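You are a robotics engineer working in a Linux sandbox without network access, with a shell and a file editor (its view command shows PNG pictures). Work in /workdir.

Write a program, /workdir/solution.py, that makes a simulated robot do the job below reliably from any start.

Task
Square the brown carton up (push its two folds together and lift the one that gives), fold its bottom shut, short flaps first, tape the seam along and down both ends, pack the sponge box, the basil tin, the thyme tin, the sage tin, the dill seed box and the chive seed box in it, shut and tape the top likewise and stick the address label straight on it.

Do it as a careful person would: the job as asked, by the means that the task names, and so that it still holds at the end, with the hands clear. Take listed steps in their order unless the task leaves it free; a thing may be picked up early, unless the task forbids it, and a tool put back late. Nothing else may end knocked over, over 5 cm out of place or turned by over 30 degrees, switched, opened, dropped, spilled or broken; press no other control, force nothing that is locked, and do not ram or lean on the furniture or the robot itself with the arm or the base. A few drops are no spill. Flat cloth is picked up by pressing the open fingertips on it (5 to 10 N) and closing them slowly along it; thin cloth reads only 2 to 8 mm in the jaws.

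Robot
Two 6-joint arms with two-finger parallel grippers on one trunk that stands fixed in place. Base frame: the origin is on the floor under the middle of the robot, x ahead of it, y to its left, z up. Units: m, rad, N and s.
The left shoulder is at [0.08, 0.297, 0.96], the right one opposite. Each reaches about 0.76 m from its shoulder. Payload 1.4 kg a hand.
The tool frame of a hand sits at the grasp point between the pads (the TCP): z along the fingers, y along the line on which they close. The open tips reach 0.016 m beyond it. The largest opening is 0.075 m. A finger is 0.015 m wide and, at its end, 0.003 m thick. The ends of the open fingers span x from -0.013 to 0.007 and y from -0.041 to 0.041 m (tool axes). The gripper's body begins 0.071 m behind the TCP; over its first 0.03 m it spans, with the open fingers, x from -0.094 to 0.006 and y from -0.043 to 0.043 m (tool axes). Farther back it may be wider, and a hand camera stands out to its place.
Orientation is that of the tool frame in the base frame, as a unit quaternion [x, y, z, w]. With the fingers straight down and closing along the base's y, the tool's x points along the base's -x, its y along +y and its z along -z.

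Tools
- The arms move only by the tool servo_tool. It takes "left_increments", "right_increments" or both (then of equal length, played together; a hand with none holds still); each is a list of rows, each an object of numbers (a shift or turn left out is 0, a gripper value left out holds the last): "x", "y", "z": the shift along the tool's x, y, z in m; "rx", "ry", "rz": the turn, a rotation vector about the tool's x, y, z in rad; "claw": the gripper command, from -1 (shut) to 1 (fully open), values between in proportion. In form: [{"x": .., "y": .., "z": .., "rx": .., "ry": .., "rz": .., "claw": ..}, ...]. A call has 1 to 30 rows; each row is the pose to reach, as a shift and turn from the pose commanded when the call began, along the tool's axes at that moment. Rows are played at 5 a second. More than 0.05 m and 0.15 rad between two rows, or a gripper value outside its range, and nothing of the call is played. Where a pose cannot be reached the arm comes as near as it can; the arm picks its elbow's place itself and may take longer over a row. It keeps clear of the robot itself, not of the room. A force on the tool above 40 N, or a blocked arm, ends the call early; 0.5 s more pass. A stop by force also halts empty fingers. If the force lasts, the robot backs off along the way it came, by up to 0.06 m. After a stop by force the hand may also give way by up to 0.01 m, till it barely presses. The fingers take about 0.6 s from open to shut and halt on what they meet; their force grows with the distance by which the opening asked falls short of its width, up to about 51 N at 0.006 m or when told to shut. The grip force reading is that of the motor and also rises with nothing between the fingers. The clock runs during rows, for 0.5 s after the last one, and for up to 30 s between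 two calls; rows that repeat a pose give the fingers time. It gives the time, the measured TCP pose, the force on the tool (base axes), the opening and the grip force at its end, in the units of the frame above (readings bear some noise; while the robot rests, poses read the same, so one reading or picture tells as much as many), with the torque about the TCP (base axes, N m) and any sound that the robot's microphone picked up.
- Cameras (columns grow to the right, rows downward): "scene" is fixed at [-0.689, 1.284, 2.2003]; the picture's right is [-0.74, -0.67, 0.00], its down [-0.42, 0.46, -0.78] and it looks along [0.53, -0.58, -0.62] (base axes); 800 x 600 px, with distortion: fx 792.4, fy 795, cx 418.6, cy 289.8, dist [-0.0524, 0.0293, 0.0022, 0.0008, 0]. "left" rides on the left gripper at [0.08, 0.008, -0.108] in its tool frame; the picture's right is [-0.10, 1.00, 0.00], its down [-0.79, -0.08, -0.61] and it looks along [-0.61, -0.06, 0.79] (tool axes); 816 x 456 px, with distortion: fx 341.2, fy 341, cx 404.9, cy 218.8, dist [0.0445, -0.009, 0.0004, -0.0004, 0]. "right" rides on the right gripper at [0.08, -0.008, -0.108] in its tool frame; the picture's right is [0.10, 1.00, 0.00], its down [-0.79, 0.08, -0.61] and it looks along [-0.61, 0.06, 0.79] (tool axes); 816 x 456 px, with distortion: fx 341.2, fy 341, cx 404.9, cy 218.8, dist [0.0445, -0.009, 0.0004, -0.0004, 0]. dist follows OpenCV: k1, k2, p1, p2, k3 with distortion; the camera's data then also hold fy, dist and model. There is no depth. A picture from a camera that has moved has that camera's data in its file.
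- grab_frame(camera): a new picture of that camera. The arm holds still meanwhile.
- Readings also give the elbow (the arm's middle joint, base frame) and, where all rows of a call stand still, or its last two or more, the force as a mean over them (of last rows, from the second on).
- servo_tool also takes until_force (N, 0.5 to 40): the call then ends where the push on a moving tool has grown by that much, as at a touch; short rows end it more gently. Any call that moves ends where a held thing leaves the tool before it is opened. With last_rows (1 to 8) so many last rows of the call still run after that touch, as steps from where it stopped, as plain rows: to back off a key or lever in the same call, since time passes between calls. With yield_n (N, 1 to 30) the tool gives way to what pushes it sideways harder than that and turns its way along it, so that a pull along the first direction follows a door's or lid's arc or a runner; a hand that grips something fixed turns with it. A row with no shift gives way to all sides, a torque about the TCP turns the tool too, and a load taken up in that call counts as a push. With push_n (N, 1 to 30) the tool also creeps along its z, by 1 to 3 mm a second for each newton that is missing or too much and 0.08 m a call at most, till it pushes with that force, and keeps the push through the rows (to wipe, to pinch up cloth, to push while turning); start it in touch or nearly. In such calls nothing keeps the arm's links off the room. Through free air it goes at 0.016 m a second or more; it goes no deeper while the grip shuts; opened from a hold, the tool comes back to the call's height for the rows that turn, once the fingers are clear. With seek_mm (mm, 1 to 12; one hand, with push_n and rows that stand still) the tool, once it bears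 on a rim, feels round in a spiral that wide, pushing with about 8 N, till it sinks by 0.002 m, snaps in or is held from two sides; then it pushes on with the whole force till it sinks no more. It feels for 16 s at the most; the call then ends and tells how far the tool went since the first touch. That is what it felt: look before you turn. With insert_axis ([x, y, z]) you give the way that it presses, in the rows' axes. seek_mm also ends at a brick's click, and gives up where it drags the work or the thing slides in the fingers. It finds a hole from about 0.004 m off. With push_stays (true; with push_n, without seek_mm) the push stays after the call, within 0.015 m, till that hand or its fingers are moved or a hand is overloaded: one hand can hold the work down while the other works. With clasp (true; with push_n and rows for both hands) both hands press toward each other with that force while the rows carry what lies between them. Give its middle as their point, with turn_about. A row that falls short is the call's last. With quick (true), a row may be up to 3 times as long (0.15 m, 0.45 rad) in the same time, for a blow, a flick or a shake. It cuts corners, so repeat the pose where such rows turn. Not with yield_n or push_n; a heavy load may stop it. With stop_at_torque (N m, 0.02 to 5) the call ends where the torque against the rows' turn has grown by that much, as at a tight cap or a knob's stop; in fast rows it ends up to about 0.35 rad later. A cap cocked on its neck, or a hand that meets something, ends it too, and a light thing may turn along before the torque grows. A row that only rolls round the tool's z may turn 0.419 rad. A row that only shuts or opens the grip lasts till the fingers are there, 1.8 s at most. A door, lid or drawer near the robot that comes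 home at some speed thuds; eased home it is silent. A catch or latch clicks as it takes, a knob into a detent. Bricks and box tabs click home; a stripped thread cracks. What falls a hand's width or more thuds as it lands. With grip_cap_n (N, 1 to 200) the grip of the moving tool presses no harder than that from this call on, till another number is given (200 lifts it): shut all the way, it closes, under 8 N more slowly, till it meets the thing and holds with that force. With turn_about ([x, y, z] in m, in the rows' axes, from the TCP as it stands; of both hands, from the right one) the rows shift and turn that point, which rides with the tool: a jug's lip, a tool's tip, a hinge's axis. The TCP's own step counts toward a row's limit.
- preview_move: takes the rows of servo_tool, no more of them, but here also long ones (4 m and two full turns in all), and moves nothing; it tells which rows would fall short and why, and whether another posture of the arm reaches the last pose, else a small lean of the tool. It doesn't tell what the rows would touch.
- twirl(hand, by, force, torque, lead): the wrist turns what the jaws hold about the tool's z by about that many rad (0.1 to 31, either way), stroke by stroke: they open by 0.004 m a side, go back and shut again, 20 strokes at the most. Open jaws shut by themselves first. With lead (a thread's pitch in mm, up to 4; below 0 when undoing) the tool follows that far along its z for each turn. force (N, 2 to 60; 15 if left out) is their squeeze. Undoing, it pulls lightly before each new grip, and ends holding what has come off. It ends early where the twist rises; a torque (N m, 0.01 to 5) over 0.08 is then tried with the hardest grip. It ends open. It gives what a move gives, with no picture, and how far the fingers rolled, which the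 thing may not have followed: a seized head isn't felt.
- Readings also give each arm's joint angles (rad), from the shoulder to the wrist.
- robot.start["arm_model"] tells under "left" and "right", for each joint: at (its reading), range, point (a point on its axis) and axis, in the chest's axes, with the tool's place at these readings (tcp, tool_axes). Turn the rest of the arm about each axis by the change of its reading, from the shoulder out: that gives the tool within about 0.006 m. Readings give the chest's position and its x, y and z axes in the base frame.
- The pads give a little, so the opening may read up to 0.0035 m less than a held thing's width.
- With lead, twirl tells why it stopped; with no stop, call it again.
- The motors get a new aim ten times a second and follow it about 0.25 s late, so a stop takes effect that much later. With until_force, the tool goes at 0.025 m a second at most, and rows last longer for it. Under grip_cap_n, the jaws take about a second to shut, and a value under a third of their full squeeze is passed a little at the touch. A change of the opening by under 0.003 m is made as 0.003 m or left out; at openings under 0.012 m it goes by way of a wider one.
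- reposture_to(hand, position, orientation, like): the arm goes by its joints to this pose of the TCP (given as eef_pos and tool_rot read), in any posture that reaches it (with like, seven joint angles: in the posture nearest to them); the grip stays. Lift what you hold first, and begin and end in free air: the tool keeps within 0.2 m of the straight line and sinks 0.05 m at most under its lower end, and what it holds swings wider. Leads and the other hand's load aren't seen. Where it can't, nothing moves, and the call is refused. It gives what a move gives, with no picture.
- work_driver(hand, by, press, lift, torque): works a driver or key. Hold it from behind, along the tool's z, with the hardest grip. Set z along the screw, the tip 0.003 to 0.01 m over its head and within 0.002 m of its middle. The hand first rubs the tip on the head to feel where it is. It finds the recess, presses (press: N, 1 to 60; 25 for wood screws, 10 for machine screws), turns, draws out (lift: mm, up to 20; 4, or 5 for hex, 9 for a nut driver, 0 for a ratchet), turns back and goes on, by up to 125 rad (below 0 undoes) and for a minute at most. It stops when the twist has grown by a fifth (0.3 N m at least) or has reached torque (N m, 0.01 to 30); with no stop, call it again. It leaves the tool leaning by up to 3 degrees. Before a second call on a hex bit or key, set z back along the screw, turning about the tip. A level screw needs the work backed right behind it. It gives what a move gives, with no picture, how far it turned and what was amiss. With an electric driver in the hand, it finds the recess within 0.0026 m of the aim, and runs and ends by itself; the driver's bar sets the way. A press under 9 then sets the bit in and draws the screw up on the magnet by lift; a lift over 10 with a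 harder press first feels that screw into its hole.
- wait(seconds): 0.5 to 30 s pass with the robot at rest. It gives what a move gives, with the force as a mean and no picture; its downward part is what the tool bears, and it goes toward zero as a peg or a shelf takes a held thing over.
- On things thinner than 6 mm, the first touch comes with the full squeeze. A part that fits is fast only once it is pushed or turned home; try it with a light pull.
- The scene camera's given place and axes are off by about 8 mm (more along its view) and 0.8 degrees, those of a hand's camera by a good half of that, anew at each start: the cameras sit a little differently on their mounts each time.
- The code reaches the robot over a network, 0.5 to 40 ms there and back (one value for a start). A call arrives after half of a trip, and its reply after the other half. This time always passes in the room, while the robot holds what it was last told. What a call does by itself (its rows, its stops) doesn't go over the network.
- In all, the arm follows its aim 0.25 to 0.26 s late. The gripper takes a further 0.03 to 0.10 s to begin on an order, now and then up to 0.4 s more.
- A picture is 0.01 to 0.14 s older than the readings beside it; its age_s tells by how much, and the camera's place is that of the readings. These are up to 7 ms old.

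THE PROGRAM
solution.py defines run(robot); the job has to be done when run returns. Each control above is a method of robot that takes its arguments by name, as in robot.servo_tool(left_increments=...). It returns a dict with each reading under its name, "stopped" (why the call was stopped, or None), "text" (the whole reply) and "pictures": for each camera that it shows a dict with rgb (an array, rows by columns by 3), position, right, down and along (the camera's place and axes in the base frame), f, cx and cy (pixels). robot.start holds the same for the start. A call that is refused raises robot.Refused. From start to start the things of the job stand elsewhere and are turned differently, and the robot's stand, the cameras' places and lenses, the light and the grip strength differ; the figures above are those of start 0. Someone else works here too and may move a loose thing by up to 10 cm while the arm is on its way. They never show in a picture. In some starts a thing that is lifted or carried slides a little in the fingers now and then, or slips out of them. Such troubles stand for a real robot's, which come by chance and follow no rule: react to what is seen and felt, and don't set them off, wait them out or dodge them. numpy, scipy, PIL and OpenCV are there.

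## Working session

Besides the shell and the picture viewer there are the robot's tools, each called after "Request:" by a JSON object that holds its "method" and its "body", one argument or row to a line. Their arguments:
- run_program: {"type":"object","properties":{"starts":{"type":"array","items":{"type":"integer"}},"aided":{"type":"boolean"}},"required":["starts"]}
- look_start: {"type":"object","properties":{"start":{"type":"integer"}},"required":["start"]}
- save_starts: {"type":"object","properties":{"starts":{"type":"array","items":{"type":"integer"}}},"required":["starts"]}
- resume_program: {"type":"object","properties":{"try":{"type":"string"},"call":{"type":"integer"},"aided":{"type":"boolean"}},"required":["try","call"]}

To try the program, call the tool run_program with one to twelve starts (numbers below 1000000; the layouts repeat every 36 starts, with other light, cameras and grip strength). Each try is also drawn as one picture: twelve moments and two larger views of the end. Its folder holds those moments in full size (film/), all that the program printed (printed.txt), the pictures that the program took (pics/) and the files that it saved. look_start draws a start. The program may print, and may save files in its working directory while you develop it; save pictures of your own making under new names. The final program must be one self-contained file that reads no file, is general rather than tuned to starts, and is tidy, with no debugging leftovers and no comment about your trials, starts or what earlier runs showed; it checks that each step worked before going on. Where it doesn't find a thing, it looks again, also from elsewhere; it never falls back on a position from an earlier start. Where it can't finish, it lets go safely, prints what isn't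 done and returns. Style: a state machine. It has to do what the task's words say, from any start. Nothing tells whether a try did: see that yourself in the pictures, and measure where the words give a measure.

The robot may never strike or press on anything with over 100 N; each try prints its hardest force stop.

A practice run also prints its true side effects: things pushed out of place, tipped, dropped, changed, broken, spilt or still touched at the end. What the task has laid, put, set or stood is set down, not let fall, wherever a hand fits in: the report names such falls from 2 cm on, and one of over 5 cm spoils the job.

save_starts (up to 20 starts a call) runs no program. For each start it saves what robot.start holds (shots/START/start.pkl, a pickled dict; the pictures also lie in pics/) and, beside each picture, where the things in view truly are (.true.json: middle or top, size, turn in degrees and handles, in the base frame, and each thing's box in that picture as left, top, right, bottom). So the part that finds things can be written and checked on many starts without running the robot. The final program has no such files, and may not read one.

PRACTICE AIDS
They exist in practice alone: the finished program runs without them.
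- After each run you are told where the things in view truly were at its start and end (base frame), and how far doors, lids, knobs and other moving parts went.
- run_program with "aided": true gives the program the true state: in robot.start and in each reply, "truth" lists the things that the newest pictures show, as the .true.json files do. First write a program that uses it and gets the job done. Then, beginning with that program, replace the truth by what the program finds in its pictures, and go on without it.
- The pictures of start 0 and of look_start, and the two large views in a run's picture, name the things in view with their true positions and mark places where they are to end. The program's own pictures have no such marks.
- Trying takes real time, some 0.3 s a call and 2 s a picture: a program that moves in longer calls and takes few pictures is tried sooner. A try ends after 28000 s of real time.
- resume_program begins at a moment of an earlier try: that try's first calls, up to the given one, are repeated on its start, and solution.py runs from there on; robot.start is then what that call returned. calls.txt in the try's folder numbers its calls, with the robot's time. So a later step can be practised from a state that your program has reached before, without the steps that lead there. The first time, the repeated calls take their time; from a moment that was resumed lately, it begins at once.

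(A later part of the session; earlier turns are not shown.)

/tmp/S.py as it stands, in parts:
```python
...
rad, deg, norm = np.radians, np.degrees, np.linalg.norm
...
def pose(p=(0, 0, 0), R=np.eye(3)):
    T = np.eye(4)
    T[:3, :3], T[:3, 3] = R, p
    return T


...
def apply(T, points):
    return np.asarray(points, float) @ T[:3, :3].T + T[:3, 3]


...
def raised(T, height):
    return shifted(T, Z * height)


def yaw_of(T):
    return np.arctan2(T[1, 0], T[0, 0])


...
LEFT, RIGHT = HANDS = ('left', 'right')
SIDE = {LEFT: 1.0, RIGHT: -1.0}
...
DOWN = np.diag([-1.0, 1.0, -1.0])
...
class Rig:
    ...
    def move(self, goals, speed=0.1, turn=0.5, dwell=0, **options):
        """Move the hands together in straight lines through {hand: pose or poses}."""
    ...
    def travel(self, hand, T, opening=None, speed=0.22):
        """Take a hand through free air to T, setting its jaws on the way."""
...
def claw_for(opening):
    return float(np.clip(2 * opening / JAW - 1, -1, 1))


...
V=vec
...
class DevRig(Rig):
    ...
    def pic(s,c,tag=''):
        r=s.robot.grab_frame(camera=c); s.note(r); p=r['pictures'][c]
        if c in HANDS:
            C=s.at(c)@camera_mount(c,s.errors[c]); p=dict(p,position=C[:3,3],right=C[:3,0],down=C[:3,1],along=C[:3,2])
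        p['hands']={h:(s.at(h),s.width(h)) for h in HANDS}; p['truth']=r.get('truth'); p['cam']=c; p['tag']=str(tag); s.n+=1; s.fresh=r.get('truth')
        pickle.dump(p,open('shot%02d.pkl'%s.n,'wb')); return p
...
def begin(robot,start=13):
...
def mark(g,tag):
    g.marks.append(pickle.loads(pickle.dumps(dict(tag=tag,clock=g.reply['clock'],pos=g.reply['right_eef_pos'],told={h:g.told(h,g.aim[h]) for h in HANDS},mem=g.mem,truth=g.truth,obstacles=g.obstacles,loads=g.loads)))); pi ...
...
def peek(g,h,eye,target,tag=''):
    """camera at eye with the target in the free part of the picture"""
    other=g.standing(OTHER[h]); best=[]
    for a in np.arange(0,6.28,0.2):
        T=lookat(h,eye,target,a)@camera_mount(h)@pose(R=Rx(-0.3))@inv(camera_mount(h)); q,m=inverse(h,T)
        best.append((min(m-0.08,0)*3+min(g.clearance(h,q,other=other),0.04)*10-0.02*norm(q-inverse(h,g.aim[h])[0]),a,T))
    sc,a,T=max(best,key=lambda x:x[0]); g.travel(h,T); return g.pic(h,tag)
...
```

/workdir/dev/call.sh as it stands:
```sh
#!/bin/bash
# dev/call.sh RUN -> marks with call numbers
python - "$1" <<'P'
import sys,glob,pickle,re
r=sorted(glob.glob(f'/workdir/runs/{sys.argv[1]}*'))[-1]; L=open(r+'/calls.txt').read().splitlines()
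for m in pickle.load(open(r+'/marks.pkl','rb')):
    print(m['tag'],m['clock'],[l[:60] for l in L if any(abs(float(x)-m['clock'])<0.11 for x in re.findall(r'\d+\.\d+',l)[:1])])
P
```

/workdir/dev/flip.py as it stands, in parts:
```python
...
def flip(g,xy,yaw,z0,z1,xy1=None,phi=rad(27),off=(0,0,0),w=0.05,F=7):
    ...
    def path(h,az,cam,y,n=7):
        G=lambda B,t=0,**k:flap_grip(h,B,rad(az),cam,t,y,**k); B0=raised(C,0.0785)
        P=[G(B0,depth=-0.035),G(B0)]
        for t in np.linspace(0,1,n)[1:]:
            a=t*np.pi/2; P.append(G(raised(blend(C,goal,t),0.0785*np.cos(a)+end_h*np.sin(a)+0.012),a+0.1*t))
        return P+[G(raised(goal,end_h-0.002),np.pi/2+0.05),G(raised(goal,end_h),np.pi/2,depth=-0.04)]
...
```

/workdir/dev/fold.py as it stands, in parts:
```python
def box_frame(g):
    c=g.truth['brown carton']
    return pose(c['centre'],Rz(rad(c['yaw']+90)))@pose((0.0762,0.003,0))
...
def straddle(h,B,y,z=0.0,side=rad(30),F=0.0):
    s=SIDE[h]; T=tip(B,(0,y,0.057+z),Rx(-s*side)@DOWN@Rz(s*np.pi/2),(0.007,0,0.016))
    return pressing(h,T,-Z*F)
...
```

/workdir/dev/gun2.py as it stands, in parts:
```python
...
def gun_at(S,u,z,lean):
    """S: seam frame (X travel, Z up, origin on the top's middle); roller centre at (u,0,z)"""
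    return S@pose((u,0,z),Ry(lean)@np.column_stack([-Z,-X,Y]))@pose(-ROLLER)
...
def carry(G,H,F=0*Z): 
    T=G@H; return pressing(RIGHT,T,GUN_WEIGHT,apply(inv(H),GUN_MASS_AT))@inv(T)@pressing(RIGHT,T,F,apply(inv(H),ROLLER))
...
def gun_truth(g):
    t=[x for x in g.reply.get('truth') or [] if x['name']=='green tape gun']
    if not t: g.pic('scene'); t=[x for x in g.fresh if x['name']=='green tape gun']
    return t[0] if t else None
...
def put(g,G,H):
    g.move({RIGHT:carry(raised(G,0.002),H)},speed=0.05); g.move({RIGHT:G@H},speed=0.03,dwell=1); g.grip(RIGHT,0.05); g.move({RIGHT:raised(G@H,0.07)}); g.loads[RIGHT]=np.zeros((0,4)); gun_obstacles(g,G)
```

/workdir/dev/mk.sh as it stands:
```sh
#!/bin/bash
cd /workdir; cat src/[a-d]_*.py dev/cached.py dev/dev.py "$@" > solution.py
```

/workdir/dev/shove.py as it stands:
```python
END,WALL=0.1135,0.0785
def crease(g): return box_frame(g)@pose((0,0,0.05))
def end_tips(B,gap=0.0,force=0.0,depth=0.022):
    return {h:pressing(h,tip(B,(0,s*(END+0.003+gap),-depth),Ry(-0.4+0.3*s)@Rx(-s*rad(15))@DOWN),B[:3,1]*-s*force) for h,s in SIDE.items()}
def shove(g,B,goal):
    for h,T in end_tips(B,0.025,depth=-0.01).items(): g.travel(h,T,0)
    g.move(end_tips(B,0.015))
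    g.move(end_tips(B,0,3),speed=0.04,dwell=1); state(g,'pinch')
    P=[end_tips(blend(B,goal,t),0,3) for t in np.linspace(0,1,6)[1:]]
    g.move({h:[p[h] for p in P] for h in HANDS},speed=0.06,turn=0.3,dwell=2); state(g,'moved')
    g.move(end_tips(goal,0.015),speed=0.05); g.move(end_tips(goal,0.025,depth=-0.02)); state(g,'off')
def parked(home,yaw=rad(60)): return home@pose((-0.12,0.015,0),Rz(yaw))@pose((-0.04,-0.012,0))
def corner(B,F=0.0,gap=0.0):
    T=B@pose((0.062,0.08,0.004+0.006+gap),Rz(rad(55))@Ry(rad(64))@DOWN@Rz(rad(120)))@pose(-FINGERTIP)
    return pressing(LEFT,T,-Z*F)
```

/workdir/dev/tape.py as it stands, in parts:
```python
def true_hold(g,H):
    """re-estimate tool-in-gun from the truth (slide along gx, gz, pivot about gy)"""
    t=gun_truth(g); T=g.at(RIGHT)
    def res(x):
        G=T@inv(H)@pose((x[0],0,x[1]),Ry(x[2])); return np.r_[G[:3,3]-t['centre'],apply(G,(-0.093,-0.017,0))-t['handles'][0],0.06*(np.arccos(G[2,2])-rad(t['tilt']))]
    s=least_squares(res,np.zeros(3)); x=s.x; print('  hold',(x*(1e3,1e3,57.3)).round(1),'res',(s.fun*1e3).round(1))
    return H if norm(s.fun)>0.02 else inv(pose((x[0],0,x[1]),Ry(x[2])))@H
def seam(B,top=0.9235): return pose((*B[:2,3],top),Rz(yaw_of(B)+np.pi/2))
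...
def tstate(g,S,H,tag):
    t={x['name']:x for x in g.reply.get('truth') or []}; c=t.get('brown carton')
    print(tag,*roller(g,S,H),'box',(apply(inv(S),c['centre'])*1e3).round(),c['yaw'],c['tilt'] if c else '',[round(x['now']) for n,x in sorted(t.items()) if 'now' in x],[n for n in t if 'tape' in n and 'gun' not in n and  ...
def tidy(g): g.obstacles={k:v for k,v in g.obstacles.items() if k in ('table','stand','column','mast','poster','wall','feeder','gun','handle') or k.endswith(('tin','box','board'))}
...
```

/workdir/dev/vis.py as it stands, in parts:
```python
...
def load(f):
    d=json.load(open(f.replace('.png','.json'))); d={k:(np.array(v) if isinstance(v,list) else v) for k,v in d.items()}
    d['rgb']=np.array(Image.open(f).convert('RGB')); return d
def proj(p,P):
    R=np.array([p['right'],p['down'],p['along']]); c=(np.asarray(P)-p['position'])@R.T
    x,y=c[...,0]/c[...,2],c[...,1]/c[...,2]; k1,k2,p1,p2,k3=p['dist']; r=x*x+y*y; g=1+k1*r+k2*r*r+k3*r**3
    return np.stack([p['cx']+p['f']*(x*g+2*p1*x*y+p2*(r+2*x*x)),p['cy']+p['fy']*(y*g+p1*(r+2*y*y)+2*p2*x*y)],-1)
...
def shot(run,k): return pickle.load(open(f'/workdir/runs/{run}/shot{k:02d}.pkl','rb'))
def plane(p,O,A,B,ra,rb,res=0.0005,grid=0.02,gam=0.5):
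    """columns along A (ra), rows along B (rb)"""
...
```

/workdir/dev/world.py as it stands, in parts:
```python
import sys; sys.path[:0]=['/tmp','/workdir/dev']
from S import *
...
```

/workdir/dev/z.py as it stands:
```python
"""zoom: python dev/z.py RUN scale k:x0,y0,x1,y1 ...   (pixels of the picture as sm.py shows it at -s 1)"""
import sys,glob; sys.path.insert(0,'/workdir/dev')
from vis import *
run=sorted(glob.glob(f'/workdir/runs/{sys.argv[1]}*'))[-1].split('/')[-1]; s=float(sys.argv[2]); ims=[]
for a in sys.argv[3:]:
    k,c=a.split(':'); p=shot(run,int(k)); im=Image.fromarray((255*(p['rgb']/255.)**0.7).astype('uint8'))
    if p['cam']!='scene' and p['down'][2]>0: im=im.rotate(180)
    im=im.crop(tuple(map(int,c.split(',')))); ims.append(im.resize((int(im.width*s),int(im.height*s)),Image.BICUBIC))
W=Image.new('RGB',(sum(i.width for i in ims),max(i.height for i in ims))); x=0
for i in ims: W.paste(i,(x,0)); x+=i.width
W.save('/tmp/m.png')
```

Request:
{"method": "resume_program", "body": {
  "try": "058_start13",
  "call": 81,
  "aided": true
}}

```text
start 13: the program ran to its end; ended at 260 s after 28 calls; force stops 0; side effects: pa gun is still touched; carton back bottom is still touched; picture: runs/059_start13/film.png
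truly, at the start (base frame, m): brown carton middle [0.397, 0.074, 0.742], turned -80.0 degrees; sponge box middle [0.458, 0.271, 0.77], turned 175.0 degrees; brown carton inside top [0.353, 0.067, 0.818], turned -80.0 degrees; basil tin middle [0.385, 0.453, 0.765], turned 164.0 degrees; thyme tin middle [0.373, 0.366, 0.765], turned 172.0 degrees; sage tin middle [0.361, 0.279, 0.765], turned -180.0 degrees; dill seed box middle [0.482, 0.442, 0.761], turned 169.0 degrees; chive seed box middle [0.471, 0.36, 0.761], turned 172.0 degrees; address label middle [0.402, -0.449, 0.824], turned -90.0 degrees; brown carton front bottom flap middle [0.309, 0.059, 0.742], turned to 0.0 degrees (shut 90.0, open 0.0); brown carton left bottom flap middle [0.307, 0.094, 0.748], turned to 0.0 degrees (shut 90.0, open 0.0); brown carton back bottom flap middle [0.334, -0.089, 0.751], turned to 0.0 degrees (shut 90.0, open 0.0); goods board middle [0.423, 0.359, 0.744], turned 172.0 degrees; brown carton left wall middle [0.391, 0.109, 0.748], turned to 2.0 degrees (shut 90.0, open 0.0); brown carton back wall middle [0.422, -0.074, 0.751], turned to 178.0 degrees (shut 90.0, open 0.0); brown carton left top flap middle [0.474, 0.123, 0.748], turned to 0.0 degrees (shut 90.0, open 0.0)
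truly, at the end (base frame, m): brown carton middle [0.391, -0.09, 0.866], turned -38.0 degrees; sponge box middle [0.458, 0.272, 0.77], turned 175.0 degrees; brown carton inside top [0.438, -0.029, 0.911], turned -38.0 degrees; thyme tin middle [0.373, 0.366, 0.765], turned 172.0 degrees; sage tin middle [0.362, 0.279, 0.765], turned -180.0 degrees; dill seed box middle [0.482, 0.442, 0.761], turned 170.0 degrees; address label middle [0.402, -0.449, 0.824], turned -90.0 degrees; green tape gun middle [0.276, 0.102, 1.02], turned -40.0 degrees; brown carton left bottom flap middle [0.381, 0.013, 0.913], turned to 90.0 degrees (shut 90.0, open 0.0); brown carton left wall middle [0.352, 0.037, 0.866], turned to 87.4 degrees (shut 90.0, open 0.0); brown carton back bottom flap middle [0.467, -0.003, 0.917], turned to 90.3 degrees (shut 90.0, open 0.0); brown carton back wall middle [0.49, 0.028, 0.866], turned to 92.6 degrees (shut 90.0, open 0.0); brown carton front bottom flap middle [0.414, -0.06, 0.917], turned to 90.2 degrees (shut 90.0, open 0.0); brown carton right bottom flap middle [0.5, -0.075, 0.913], turned to 91.0 degrees (shut 90.0, open 0.0); brown carton right wall middle [0.529, -0.1, 0.866], turned to 87.4 degrees (shut 90.0, open 0.0); brown carton front top flap middle [0.391, -0.089, 0.778], turned to 1.2 degrees (shut 90.0, open 0.0)
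truly, parts that move: brown carton front bottom flap turns from 90 (shut) to 0 (open) degrees: 0 at the start, 0 to 90.3 on the way, 90.2 at the end; brown carton left bottom flap turns from 90 (shut) to 0 (open) degrees: 0 at the start, 0 to 90.1 on the way, 90 at the end; brown carton back bottom flap turns from 90 (shut) to 0 (open) degrees: 0 at the start, 0 to 90.3 on the way, 90.3 at the end; brown carton left wall turns from 90 (shut) to 0 (open) degrees: 2 at the start, 2 to 87.4 on the way, 87.4 at the end; brown carton back wall turns from 90 (shut) to 0 (open) degrees: 178 at the start, 92.6 to 178 on the way, 92.6 at the end; brown carton left top flap turns from 90 (shut) to 0 (open) degrees: 0 at the start, 0 to 0 on the way, 0 at the end; brown carton right bottom flap turns from 90 (shut) to 0 (open) degrees: 91 at the start, 91 to 91 on the way, 91 at the end; brown carton right wall turns from 90 (shut) to 0 (open) degrees: 87.4 at the start, 87.4 to 87.4 on the way, 87.4 at the end
 resumed 058 parked
[ 0.4377 -0.0357  0.916 ] 50.0
grip centre [ 2.  -0.4 -1. ] handle [-91.1 -17.4  -0.6] tilt 0 0.3 0.0219
ready centre [-3.9  1.8 -1.6] handle [-97.6 -15.6  -0.2] tilt 90 89.2 0.0219
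  hold [-4.3 -1.5  0.8] res [-1.4  1.1  0.4 -1.   0.9 -0.3  0. ]
straddle backB=90 backW=93 frontB=90 frontT=1 leftB=90 leftW=87 rightB=91 ([0.387, -0.092, 0.871], -40.0, 90)
wall [-125.3    2.4  -52.2] -0.3 [-6.1  0.1 -5.7] box [ -2.  76. -47.] -40.0 90 [90, 93, 90, 90, 87, 91, 87] []
top [-104.    -1.5   10.7] 1.1 [-2.9 -1.2  2.8] box [  1.  76. -53.] -40.0 90 [90, 93, 90, 1, 90, 87, 91] []
top2 [-47.5  -0.6  11.1] 1.1 [-2.9 -1.8  2.8] box [  1.  76. -53.] -40.0 90 [90, 93, 90, 1, 90, 87, 91] []
off [-47.3  -0.5  11. ] 1.1 [-2.9 -2.3  3.5] box [  1.  76. -53.] -40.0 90 [90, 93, 90, 90, 87, 91, 87] []
touch left p=[0.407 0.082 0.934] err=[-1. -2.  1.] rot=[-0.  0. -0.] F=[1.4 0.4 2.3] w=0.0
hold left p=[0.406 0.087 0.923] err=[  6. -18.  30.] rot=[-8. -4. -3.] F=[-1.1 -0.6 13.3] w=0.0
[65. 86. -6.]
held [-46.7  -0.7  11. ] 1.0 [-2.4 -1.   1.8] box [  1.  76. -53.] -40.0 90 [90, 0, 93, 90, 90, 87, 91] []
MARK corner 237.7
end [98.6  3.3  9.8] 53.3 [-2.7  2.3  0.8] box [  1.  76. -53.] -40.0 90 [90, 93, 90, 1, 90, 87, 91, 87] []
wall2 [121.4   3.7 -12.8] 52.2 [ 5.8 -3.1 -3.3] box [ -5.  72. -53.] -38.0 90 [90, 93, 90, 1, 90, 87, 91, 87] []
down [122.    2.9 -53. ] 52.2 [2.8 1.7 0.2] box [ -5.  72. -53.] -38.0 90 [90, 93, 90, 1, 90, 87, 91, 87] []
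MARK down 251.5
42 [121.4   3.1 -52.7] 42.4 [ 5.1 -2.8 -5.9] box [ -5.  72. -53.] -38.0 90 [90, 93, 90, 1, 90, 87, 91, 87] []
35 [122.6   1.1 -52.4] 35.1 [ 4.8 -2.  -5.5] box [ -5.  72. -53.] -38.0 90 [90, 93, 90, 1, 90, 87, 91, 87] []
28 [124.5  -3.3 -49.3] 28.0 [ 6.2 -1.7 -4.2] box [ -5.  72. -53.] -38.0 90 [90, 93, 90, 1, 90, 87, 91, 87] []
away [172.2   0.4 -41.8] 33.7 [-4.1  4.9 -4.8] box [ -5.  72. -53.] -38.0 90 [90, 93, 90, 1, 90, 87, 91, 87] []
MARK cut 259.6
```

```bash
cd /workdir; python dev/sm.py 059 -c 3 -s 1 -crop 200 100 600 450; cat runs/059_start13/printed.txt | grep -i sound
```

```text
(no output)
```

View /tmp/m.png

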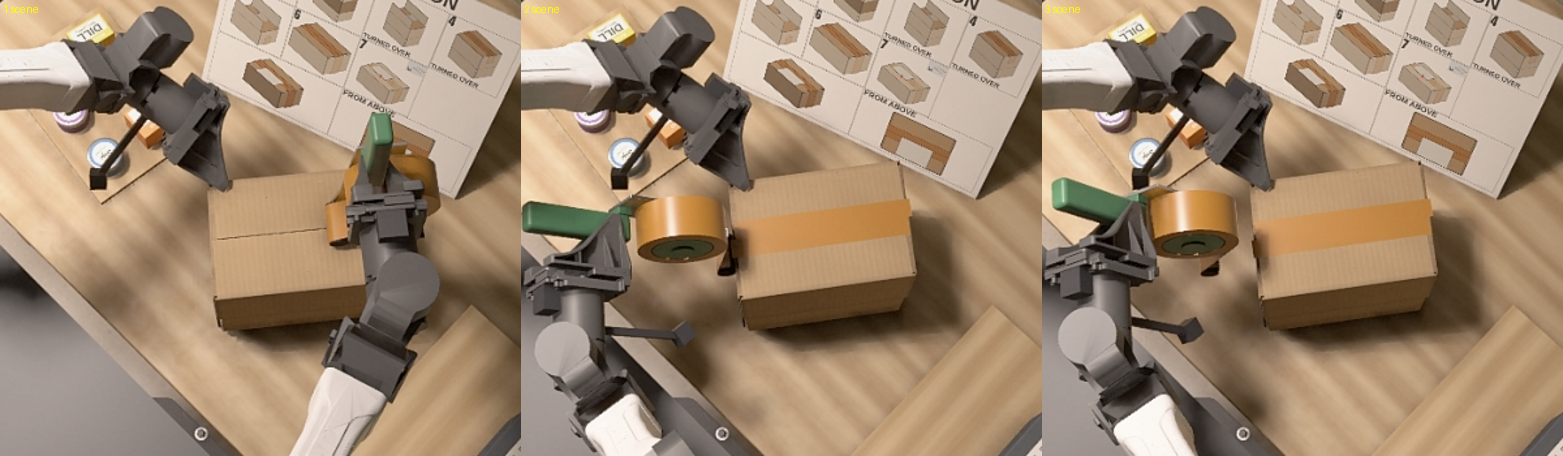

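```bash
cd /workdir; dev/call.sh 059; sed '/^def pinch/,$d' dev/flip.py > dev/flip2.py; sed '/^def run/,$d' dev/e10.py > dev/up.py; cat > dev/e19.py <<'E'
def run(robot):
    g=begin(robot); B=crease(g); home=pose((0.407,-0.313,0.778)); H=g.mem['H']; P=parked(home)
    g.move({LEFT:corner(B,2)},speed=0.08); g.move({LEFT:corner(B,gap=0.04)})
    g.travel(LEFT,pose((0.33,0.42,0.98),DOWN))
    g.travel(RIGHT,carry(raised(P,0.05),H),speed=0.17); put(g,P,H); print(gun_truth(g))
    goal=pose((0.43,-0.01,B[2,3])); shove(g,B,goal); B=crease(g); print(B[:3,3],deg(yaw_of(B)))
    g.obstacles['carton']=(raised(B,-0.09),V(0.08,0.115,0.09))
    for h,s in SIDE.items(): peek(g,h,apply(B,(-0.08,s*0.26,0.12)),apply(B,(0,s*0.11,-0.04)))
    mark(g,'back')
    flip(g,B[:2,3],yaw_of(B),0.125,0.0785); mark(g,'lying')
E
dev/mk.sh dev/flip1.py dev/fold.py dev/gun2.py dev/tape.py dev/shove.py dev/flip2.py dev/up.py dev/e19.py; python dev/fake.py 059_start13 cut 2>&1 | grep -v "backB" | cut -c1-200
```

```text
corner 237.7 ['98 237.7 s servo_tool', '99 237.7 s grab_frame']
down 251.5 ['103 251.5 s servo_tool', '104 251.6 s grab_frame']
cut 259.6 ['108 259.6 s servo_tool', '109 259.6 s grab_frame']
 resumed 059 cut
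{'name': 'green tape gun', 'centre': [0.276, 0.102, 1.02], 'size': [0.307, 0.125, 0.058], 'yaw': -40.0, 'tilt': 90, 'foot_top_z': [0.857, 1.182], 'handles': [[0.226, 0.145, 1.088]]}
[ 0.4355 -0.0281  0.916 ] 52.0
MARK back 315.4000000000001
[(('stand', -7), np.float64(-0.93)), (('stand', 50), np.float64(0.37))]
[(('poster', 10), np.float64(0.23)), (('gun', 21), np.float64(0.29))]
  limit left -0.95
  limit left -1.02
clasp left p=[0.335 0.032 0.876] err=[-0.  0. -0.] rot=[ 0. -0.  0.] F=[0 0 0] w=0.05
clasp right p=[ 0.519 -0.108  0.875] err=[-0.  0. -0.] rot=[-0. -0. -0.] F=[0 0 0] w=0.05
  limit left -1.02
lift left p=[0.334 0.033 0.906] err=[-0.  0. -0.] rot=[ 0. -0.  0.] F=[0 0 0] w=0.05
lift right p=[ 0.519 -0.108  0.906] err=[-0.  0. -0.] rot=[-0. -0. -0.] F=[0 0 0] w=0.05
  limit left -1.03
  FAKE: row too long left 0.004 0.475
  FAKE: row too long left 0.003 0.248
  FAKE: row too long left 0.009 0.233
  FAKE: row too long left 0.009 0.176
turned left p=[0.445 0.087 0.852] err=[-0.  0. -0.] rot=[0. 0. 0.] F=[0 0 0] w=0.05
turned right p=[ 0.444 -0.144  0.852] err=[-0.  0. -0.] rot=[-0. -0. -0.] F=[0 0 0] w=0.05
MARK lying 340.10000000000014
clock 340.10000000000014 cpu 2.106487989425659
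```

```bash
cd /workdir; sed -i 's/^def crease(g): return box_frame(g)@pose((0,0,0.05))/def crease(g,expect=None): return expect if expect is not None and type(g.robot).__name__=="Fake" else box_frame(g)@pose((0,0,0.05))/' dev/shove.py; sed -i 's/shove(g,B,goal); B=crease(g);/shove(g,B,goal); B=crease(g,goal);/' dev/e19.py
dev/mk.sh dev/flip1.py dev/fold.py dev/gun2.py dev/tape.py dev/shove.py dev/flip2.py dev/up.py dev/e19.py; python dev/fake.py 059_start13 cut 2>&1 | grep -v "backB" | cut -c1-200
```

```text
 resumed 059 cut
{'name': 'green tape gun', 'centre': [0.276, 0.102, 1.02], 'size': [0.307, 0.125, 0.058], 'yaw': -40.0, 'tilt': 90, 'foot_top_z': [0.857, 1.182], 'handles': [[0.226, 0.145, 1.088]]}
[ 0.43  -0.01   0.916] 0.0
MARK back 308.50000000000006
[(('sponge box', 34), np.float64(0.36)), (('gun', 11), np.float64(0.27))]
[(('sponge box', 9), np.float64(0.22)), (('gun', 23), np.float64(0.34))]
clasp left p=[0.411 0.106 0.876] err=[-0.  0. -0.] rot=[ 0. -0.  0.] F=[0 0 0] w=0.05
clasp right p=[ 0.411 -0.126  0.875] err=[-0.  0. -0.] rot=[-0. -0. -0.] F=[0 0 0] w=0.05
lift left p=[0.411 0.106 0.906] err=[-0.  0. -0.] rot=[ 0. -0.  0.] F=[0 0 0] w=0.05
lift right p=[ 0.411 -0.126  0.905] err=[-0.  0. -0.] rot=[-0. -0. -0.] F=[0 0 0] w=0.05
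turned left p=[0.439 0.105 0.852] err=[-0.  0. -0.] rot=[ 0. -0.  0.] F=[0 0 0] w=0.05
turned right p=[ 0.439 -0.125  0.852] err=[-0.  0. -0.] rot=[ 0. -0. -0.] F=[0 0 0] w=0.05
MARK lying 332.30000000000007
clock 332.30000000000007 cpu 1.8611018657684326
```

Request:
{"method": "resume_program", "body": {
  "try": "059_start13",
  "call": 109,
  "aided": true
}}

```text
start 13: the program ran to its end; ended at 337 s after 31 calls; force stops 3, the hardest at 50 N; side effects: carton right is still touched; carton left is still touched; picture: runs/060_start13/film.png
truly, at the start (base frame, m): brown carton middle [0.397, 0.074, 0.742], turned -80.0 degrees; sponge box middle [0.458, 0.271, 0.77], turned 175.0 degrees; brown carton inside top [0.353, 0.067, 0.818], turned -80.0 degrees; basil tin middle [0.385, 0.453, 0.765], turned 164.0 degrees; thyme tin middle [0.373, 0.366, 0.765], turned 172.0 degrees; sage tin middle [0.361, 0.279, 0.765], turned -180.0 degrees; dill seed box middle [0.482, 0.442, 0.761], turned 169.0 degrees; chive seed box middle [0.471, 0.36, 0.761], turned 172.0 degrees; address label middle [0.402, -0.449, 0.824], turned -90.0 degrees; brown carton front bottom flap middle [0.309, 0.059, 0.742], turned to 0.0 degrees (shut 90.0, open 0.0); brown carton left bottom flap middle [0.307, 0.094, 0.748], turned to 0.0 degrees (shut 90.0, open 0.0); brown carton back bottom flap middle [0.334, -0.089, 0.751], turned to 0.0 degrees (shut 90.0, open 0.0); goods board middle [0.423, 0.359, 0.744], turned 172.0 degrees; brown carton left wall middle [0.391, 0.109, 0.748], turned to 2.0 degrees (shut 90.0, open 0.0); brown carton back wall middle [0.422, -0.074, 0.751], turned to 178.0 degrees (shut 90.0, open 0.0); brown carton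 left top flap middle [0.474, 0.123, 0.748], turned to 0.0 degrees (shut 90.0, open 0.0)
truly, at the end (base frame, m): brown carton middle [0.385, -0.002, 0.866], turned -87.0 degrees; sponge box middle [0.458, 0.272, 0.77], turned 175.0 degrees; brown carton inside top [0.463, 0.002, 0.909], turned -87.0 degrees; basil tin middle [0.385, 0.453, 0.765], turned 164.0 degrees; thyme tin middle [0.373, 0.366, 0.765], turned 172.0 degrees; sage tin middle [0.362, 0.279, 0.765], turned -180.0 degrees; dill seed box middle [0.482, 0.442, 0.761], turned 170.0 degrees; chive seed box middle [0.471, 0.361, 0.761], turned 172.0 degrees; address label middle [0.402, -0.449, 0.824], turned -90.0 degrees; brown carton right bottom flap middle [0.468, -0.075, 0.911], turned to 90.8 degrees (shut 90.0, open 0.0); brown carton left bottom flap middle [0.457, 0.072, 0.911], turned to 89.8 degrees (shut 90.0, open 0.0); brown carton right wall middle [0.468, -0.113, 0.865], turned to 87.4 degrees (shut 90.0, open 0.0); brown carton left wall middle [0.456, 0.111, 0.865], turned to 87.4 degrees (shut 90.0, open 0.0); brown carton front bottom flap middle [0.424, 0.0, 0.916], turned to 90.0 degrees (shut 90.0, open 0.0); brown carton back bottom flap middle [0.502, -0.002, 0.914], turned to 90.1 degrees (shut 90.0, open 0.0); brown carton right top flap middle [0.466, -0.113, 0.78], turned to 0.0 degrees (shut 90.0, open 0.0)
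truly, parts that move: brown carton front bottom flap turns from 90 (shut) to 0 (open) degrees: 0 at the start, 0 to 90.3 on the way, 90 at the end; brown carton left bottom flap turns from 90 (shut) to 0 (open) degrees: 0 at the start, 0 to 90.1 on the way, 89.8 at the end; brown carton back bottom flap turns from 90 (shut) to 0 (open) degrees: 0 at the start, 0 to 90.3 on the way, 90.1 at the end; brown carton left wall turns from 90 (shut) to 0 (open) degrees: 2 at the start, 2 to 87.4 on the way, 87.4 at the end; brown carton back wall turns from 90 (shut) to 0 (open) degrees: 178 at the start, 92.6 to 178 on the way, 92.6 at the end; brown carton left top flap turns from 90 (shut) to 0 (open) degrees: 0 at the start, 0 to 0 on the way, -0 at the end; brown carton right bottom flap turns from 90 (shut) to 0 (open) degrees: 91 at the start, 90.8 to 91 on the way, 90.8 at the end; brown carton right wall turns from 90 (shut) to 0 (open) degrees: 87.4 at the start, 87.4 to 87.4 on the way, 87.4 at the end
 resumed 059 cut
{'name': 'green tape gun', 'centre': [0.281, -0.335, 0.778], 'size': [0.307, 0.125, 0.058], 'yaw': 60.0, 'tilt': 0, 'foot_top_z': [0.749, 0.807], 'handles': [[0.249, -0.424, 0.778]]}
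pinch backB=90 frontB=90 leftB=90 leftW=87 rightB=91 rightT=-0 rightW=87 ([0.39, -0.089, 0.867], -37.0, 90)
moved backB=90 frontB=90 leftB=90 leftW=87 rightB=91 rightT=-0 rightW=87 ([0.357, -0.007, 0.868], -89.0, 90)
off backB=90 frontB=90 leftB=90 leftW=87 rightB=91 rightT=-0 rightW=87 ([0.356, -0.007, 0.866], -89.0, 90)
[ 0.4321 -0.0027  0.916 ] 1.0
MARK back 310.8
[(('sponge box', 35), np.float64(0.35)), (('gun', 12), np.float64(0.3))]
[(('poster', 5), np.float64(0.2)), (('gun', 25), np.float64(0.34))]
clasp left p=[0.419 0.122 0.871] err=[ 8. 10. -5.] rot=[2. 0. 4.] F=[-0.6  8.2 -1.8] w=0.0499
clasp right p=[ 0.421 -0.127  0.871] err=[ 6. -9. -4.] rot=[-2.  0. -3.] F=[ 1.4 -7.6 -1.3] w=0.0501
 backB=90 backW=93 frontB=90 leftB=90 leftT=0 leftW=87 rightB=91 rightT=-0 rightW=87 ([0.359, -0.003, 0.866], -87.0, 90)
lift left p=[0.419 0.123 0.9  ] err=[ 8. 10. -6.] rot=[2. 0. 4.] F=[-0.2  6.3 -4.2] w=0.0499
lift right p=[ 0.423 -0.127  0.9  ] err=[ 8. -9. -6.] rot=[-2. -0. -3.] F=[ 1.4 -5.4 -4.8] w=0.0501
 backB=90 backW=93 frontB=90 leftB=90 leftT=0 leftW=87 rightB=91 rightT=-0 rightW=87 ([0.36, -0.002, 0.866], -87.0, 90)
  STOP 332.4 stopped in row 19 (left hand): the force on the tool passed its limit at 50 N (the readings are from after the stop); the commanded pose is now the measured one []
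turned left p=[0.454 0.123 0.919] err=[0. 0. 0.] rot=[0. 0. 0.] F=[ 3.2 11.7  9.5] w=0.0499
turned right p=[ 0.457 -0.125  0.92 ] err=[0. 0. 0.] rot=[0. 0. 0.] F=[  4.1 -10.7   7.7] w=0.0499
 backB=90 frontB=90 leftB=90 leftT=-0 leftW=87 rightB=91 rightW=87 ([0.382, -0.002, 0.866], -87.0, 91)
  STOP 334.4 stopped in row 8 (left hand): the force on the tool passed its limit at 48 N (the readings are from after the stop); the commanded pose is now the measured one []
 backB=90 frontB=90 leftB=90 leftT=-0 leftW=87 rightB=91 rightW=87 ([0.386, -0.002, 0.866], -87.0, 91)
  STOP 336.5 stopped in row 8 (left hand): the force on the tool passed its limit at 49 N (the readings are from after the stop); the commanded pose is now the measured one []
 backB=90 frontB=90 leftB=90 leftW=87 rightB=91 rightT=0 rightW=87 ([0.385, -0.002, 0.866], -87.0, 91)
MARK lying 336.5
```

```bash
cd /workdir; python dev/sm.py 060 -c 2 -s 0.9 -crop 200 100 600 450
```

```text
(no output)
```

View /tmp/m.png

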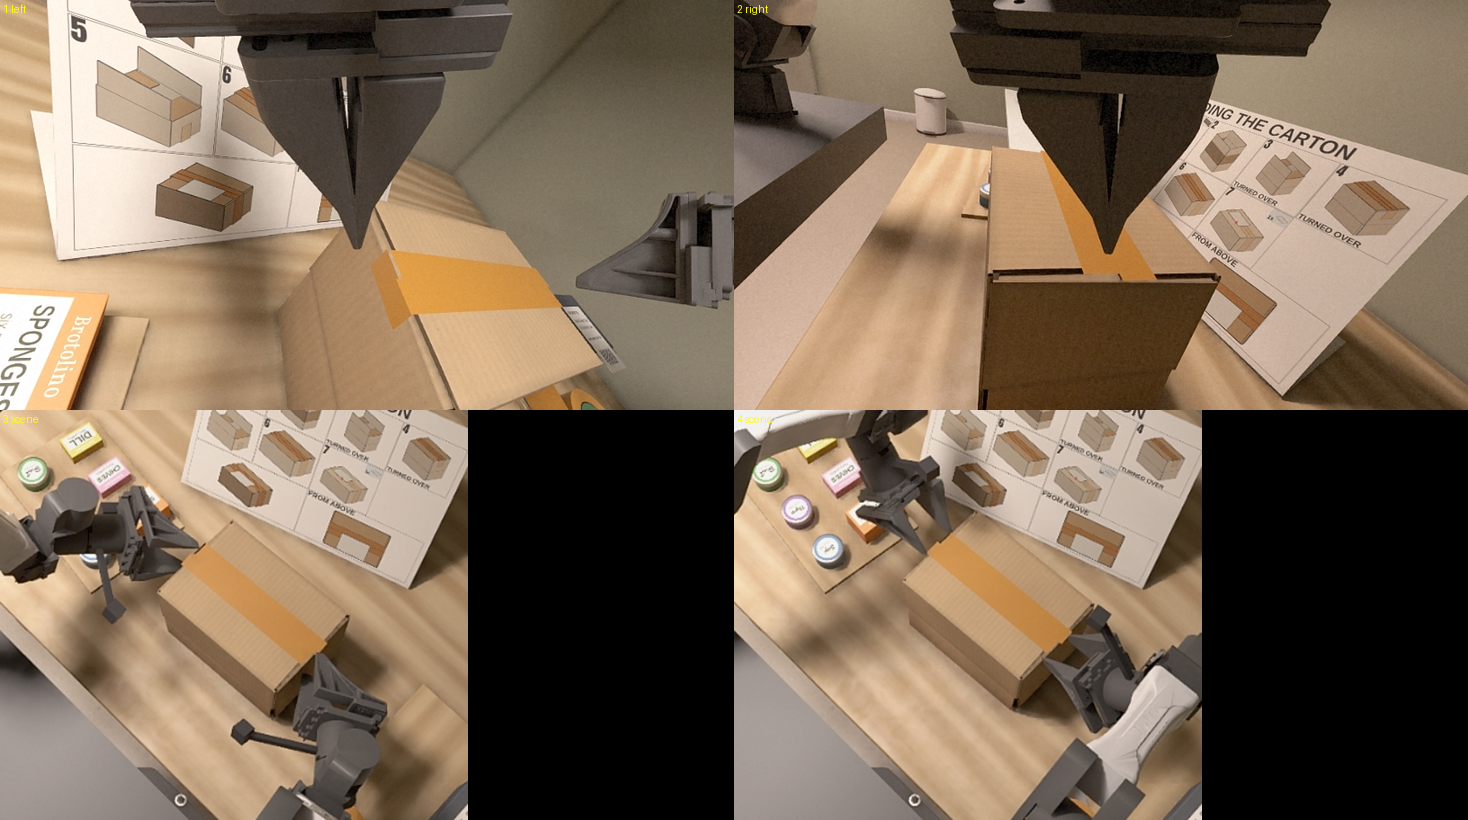

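```bash
cd /workdir; python dev/z.py 060 3 1:360,220,560,400 2:340,230,560,380; cp /tmp/m.png /tmp/m1.png; ls runs/060_start13/film runs/053_start13/*.pkl runs/054_start13/*.pkl; cat runs/053_start13/printed.txt | cut -c1-150; sed -n '/^def run/,$p' runs/053_start13/solution.py
```

```text
runs/053_start13/marks.pkl
runs/053_start13/shot01.pkl
runs/053_start13/shot02.pkl
runs/053_start13/shot03.pkl
runs/053_start13/shot04.pkl
runs/054_start13/marks.pkl
runs/054_start13/shot01.pkl
runs/054_start13/shot02.pkl
runs/054_start13/shot03.pkl
runs/054_start13/shot04.pkl
runs/054_start13/shot05.pkl

runs/060_start13/film:
00_186s.png
01_197s.png
02_209s.png
03_221s.png
04_235s.png
05_249s.png
06_279s.png
07_296s.png
08_317s.png
09_328s.png
10_332s.png
11_337s.png
 resumed 049 ready
  hold [-22.8  -0.6   0. ] res [-0.2  1.3  0.5 -0.4  1.4 -0.5 -0.2]
pre [-144.4    4.4  -49.4] 0.0 [-1.1  1.2 -1.9] box [  1.  73. -54.] -78.0 90 [53, 0, 93, 52, 2, 89, 91, 87] []
held [-144.2    4.3  -49.4] -0.1 [-0.6  0.9 -1.4] box [  3.  74. -51.] -78.0 90 [87, 0, 92, 87, 2, 90, 91, 88] []
MARK near 196.8
wall [-118.7    1.3  -49.8] -0.7 [-3.1  2.3 -4. ] box [  6.  73. -49.] -77.0 90 [89, 0, 92, 90, 2, 90, 91, 88] []
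edge [-115.5   -8.1    6. ] -1.5 [-2.2 -1.6 -6.6] box [  7.  73. -49.] -77.0 90 [90, 0, 92, 90, 2, 90, 91, 88] []
over [-85.6  -0.3  19.8] -2.0 [-1.7  2.9 -6. ] box [  7.  73. -49.] -77.0 90 [89, 0, 92, 90, 2, 90, 91, 88] []
top [-84.2   4.6   8.6] -1.8 [-1.1  2.6 -0.2] box [  8.  74. -54.] -77.0 90 [90, 0, 92, 90, 2, 90, 88, 91] []
MARK top 208.2
-0.07 [-59.3   5.2   8. ] -1.7 [-3.1  1.8  0.2] box [  8.  74. -54.] -77.0 90 [90, 0, 92, 90, 2, 90, 88, 91] []
-0.04 [-29.6   4.    7.9] -1.6 [-2.9  2.4 -0.1] box [  8.  74. -54.] -77.0 90 [90, 0, 92, 90, 2, 90, 88, 91] []
left off [-29.3   3.9   8. ] -1.6 [-3.1  1.1  0.1] box [  8.  74. -54.] -77.0 90 [90, 92, 90, 2, 90, 88, 91, 88] []
MARK off 216.9
def run(robot):
    g=begin(robot); g.pic('scene'); B=box_frame(g); S=seam(B,0.920); H=true_hold(g,REV); g.mem.update(B=B,H=H)
    def gun(u,z,lean=0,F=(0,0,0)): return carry(gun_at(S,u,z,rad(lean)),H,S[:3,:3]@F)
    g.move({RIGHT:gun(-0.145,-0.045),LEFT:straddle(LEFT,B,0.07,0.07)},speed=0.05,dwell=2,claw={LEFT:claw_for(0.055)}); tstate(g,S,H,'pre')
    g.move({LEFT:[straddle(LEFT,B,0.07,0.005),straddle(LEFT,B,0.07,0,F=16)]},speed=0.05,dwell=2); tstate(g,S,H,'held'); mark(g,'near')
    g.move({RIGHT:gun(-0.125,-0.048,F=(3.5,0,0))},speed=0.02,dwell=3); tstate(g,S,H,'wall')
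    g.move({RIGHT:gun(-0.125,-0.005,F=(3,0,2))},speed=0.03,dwell=1); tstate(g,S,H,'edge')
    g.move({RIGHT:[gun(-0.122,0.018,F=(0,0,2)),gun(-0.10,0.018,F=(2,0,0))]},speed=0.03,dwell=1); tstate(g,S,H,'over'); g.pic(LEFT)
    g.move({RIGHT:gun(-0.095,0.0115,F=(2,0,-5))},speed=0.02,dwell=2); tstate(g,S,H,'top'); mark(g,'top')
    for u in (-0.07,-0.04):
        g.move({RIGHT:gun(u,0.0115,F=(2,0,-6))},speed=0.03,dwell=2); tstate(g,S,H,u)
    g.pic(LEFT)
    g.move({LEFT:[straddle(LEFT,B,0.07,0.06),straddle(LEFT,B,0.16,0.07)]},speed=0.05,dwell=2); tstate(g,S,H,'left off'); g.pic(LEFT); mark(g,'off')
```

View /tmp/m1.png

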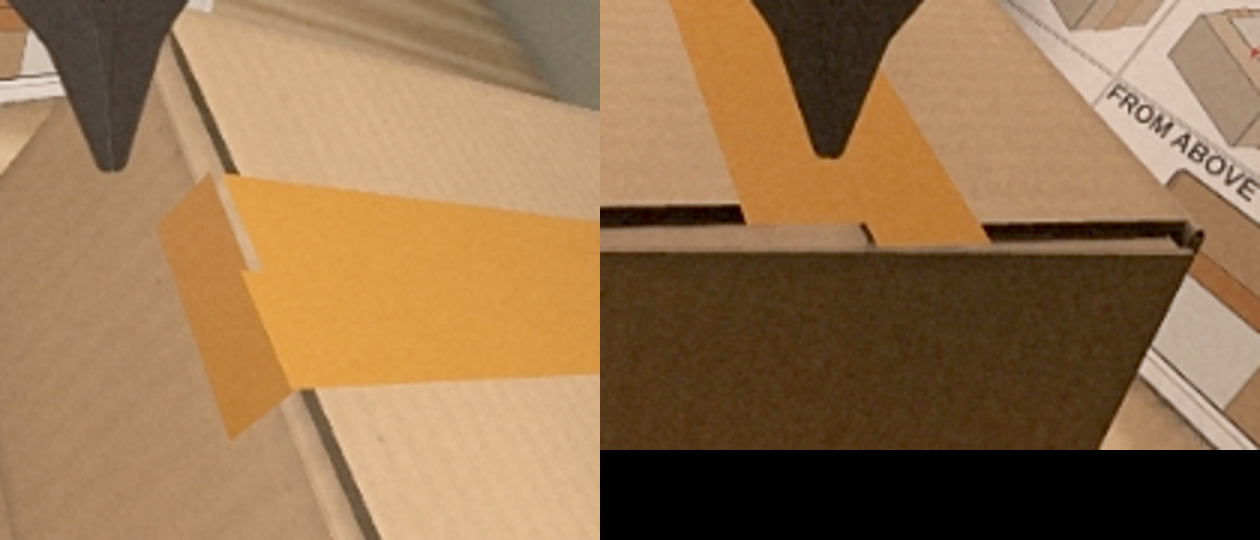

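```bash
cd /workdir; cat > dev/wallview.py <<'E'
"""rectified end walls: python dev/wallview.py RUN:k ... (box pose from the shot's truth)"""
import sys,glob; sys.path.insert(0,'/workdir/dev')
from vis import *
ims=[]
for a in sys.argv[1:]:
    r,k=a.split(':'); run=sorted(glob.glob(f'/workdir/runs/{r}*'))[-1].split('/')[-1]; p=shot(run,int(k))
    c=[t for t in p['truth'] if t['name']=='brown carton']
    if c: c=c[0]; y=np.radians(c['yaw']+90); Xb=np.array([np.cos(y),np.sin(y),0]); Yb=np.array([-np.sin(y),np.cos(y),0]); O=np.array(c['centre'])+0.0762*Xb+0.003*Yb+(0,0,0.053)
    s=1 if (p['position']-O)@Yb>0 else -1
    im=plane(p,O+s*0.1135*Yb,-s*Xb,np.array([0,0,-1.]),(-0.09,0.09),(-0.03,0.11),res=0.0005); cv2.putText(im,f'{a} {p["cam"]} side {s} {(p["position"]-O)@Yb*s-0.1135:.2f}',(5,270),0,0.5,(255,255,255)); ims.append(im)
Image.fromarray(np.hstack(ims)).save('/tmp/m.png')
E
python - <<'E'
import glob,pickle,numpy as np
for f in sorted(glob.glob('/workdir/runs/05[3-7]*/shot*.pkl')):
    p=pickle.load(open(f,'rb')); print(f[14:17],f[-6:-4],p['cam'],np.round(p['position'],2))
E
```

```text
053 01 scene [ 0.11 -0.3   2.15]
053 02 left [0.4  0.19 0.99]
053 03 left [0.4  0.19 0.99]
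053 04 left [0.38 0.27 1.06]
054 01 left [0.46 0.5  0.95]
054 02 scene [ 0.11 -0.3   2.15]
054 03 left [0.46 0.5  0.95]
054 04 scene [ 0.11 -0.3   2.15]
054 05 left [0.46 0.5  0.95]
055 01 scene [ 0.11 -0.3   2.15]
055 02 scene [ 0.11 -0.3   2.15]
055 03 scene [ 0.11 -0.3   2.15]
055 04 scene [ 0.11 -0.3   2.15]
055 05 left [0.46 0.5  0.95]
057 01 left [0.4  0.19 0.99]
057 02 left [0.4  0.19 0.99]
057 03 scene [ 0.11 -0.3   2.15]
057 04 left [0.4  0.19 0.99]
```

```bash
cd /workdir; python - <<'E'
import sys; sys.path.insert(0,'dev')
from vis import *
ims=[]
for r,k in (('054',2),('055',4),('059',3)):
    p=shot(r+'_start13',k); c=[t for t in p['truth'] if t['name']=='brown carton'][0]; y=np.radians(c['yaw']+90); Xb=np.array([np.cos(y),np.sin(y),0]); Yb=np.array([-np.sin(y),np.cos(y),0]); O=np.array(c['centre'])+0.0762*Xb+0.003*Yb+(0,0,0.053)
    u,v=proj(p,O-0.11*Yb).astype(int); ims.append(cv2.resize(p['rgb'][v-45:v+45,u-45:u+45],None,fx=5,fy=5,interpolation=cv2.INTER_CUBIC))
Image.fromarray((255*(np.hstack(ims)/255.)**0.7).astype('uint8')).save('/tmp/m.png')
E
```

```text
(no output)
```

View /tmp/m.png

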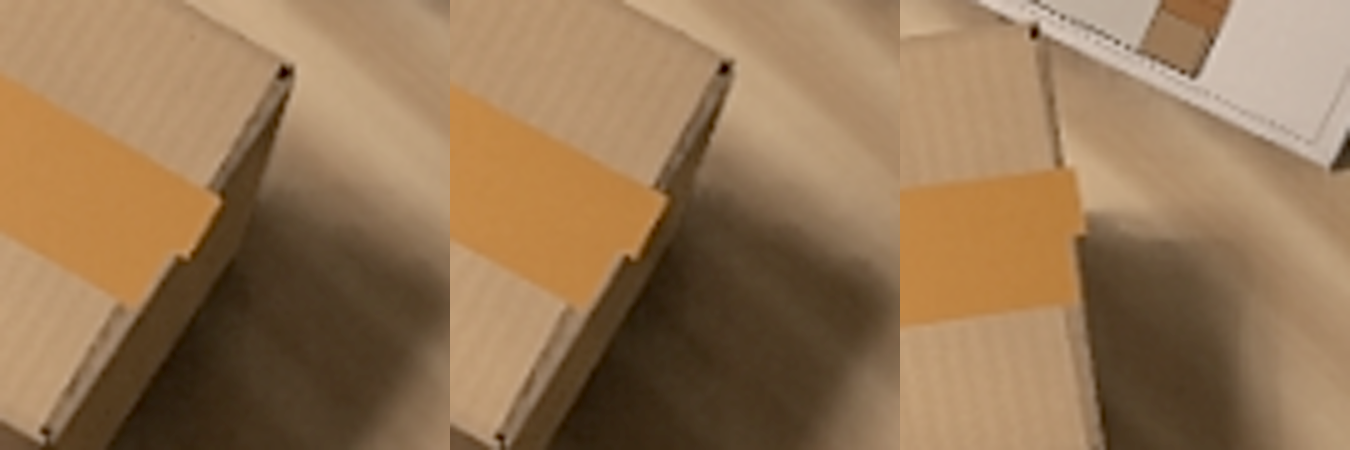

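```bash
cd /workdir
cat > dev/e20.py <<'E'
def run(robot):
    g=begin(robot); tidy(g); g.pic('scene'); B=box_frame(g); S=seam(B,0.919); H=true_hold(g,REV); g.mem.update(B=B,H=H)
    def gun(u,z,lean=0,F=(0,0,0)): return carry(gun_at(S,u,z,rad(lean)),H,S[:3,:3]@F)
    g.move({RIGHT:gun(-0.145,-0.045),LEFT:straddle(LEFT,B,0.07,0.07)},speed=0.05,dwell=2,claw={LEFT:claw_for(0.055)})
    g.move({LEFT:[straddle(LEFT,B,0.07,0.005),straddle(LEFT,B,0.07,0,F=24)]},speed=0.05,dwell=2); tstate(g,S,H,'held'); mark(g,'near')
    for lean,F in ((0,6),(-20,4),(-35,4),(-50,4)):
        S=seam(box_frame(g),0.919)
        g.move({RIGHT:gun(-0.145,-0.045,lean)}); g.move({RIGHT:gun(-0.125,-0.045,lean,(F,0,0))},speed=0.03,dwell=3); tstate(g,S,H,lean)
        g.move({RIGHT:gun(-0.125,-0.015,lean,(F,0,0))},speed=0.03,dwell=1); tstate(g,S,H,lean)
        g.move({RIGHT:[gun(-0.145,-0.015,lean),gun(-0.175,0.0,-10)]}); g.pic('scene',f'{lean} {F}')
E
dev/mk.sh dev/flip1.py dev/fold.py dev/gun2.py dev/tape.py dev/shove.py dev/e20.py; python dev/fake.py 049_start13 ready 2>&1 | grep -i "limit\|error\|MARK\|FAKE\|Trouble" | cut -c1-200
```

```text
MARK near 196.79999999999998
  limit right -0.13
  limit right -0.13
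```

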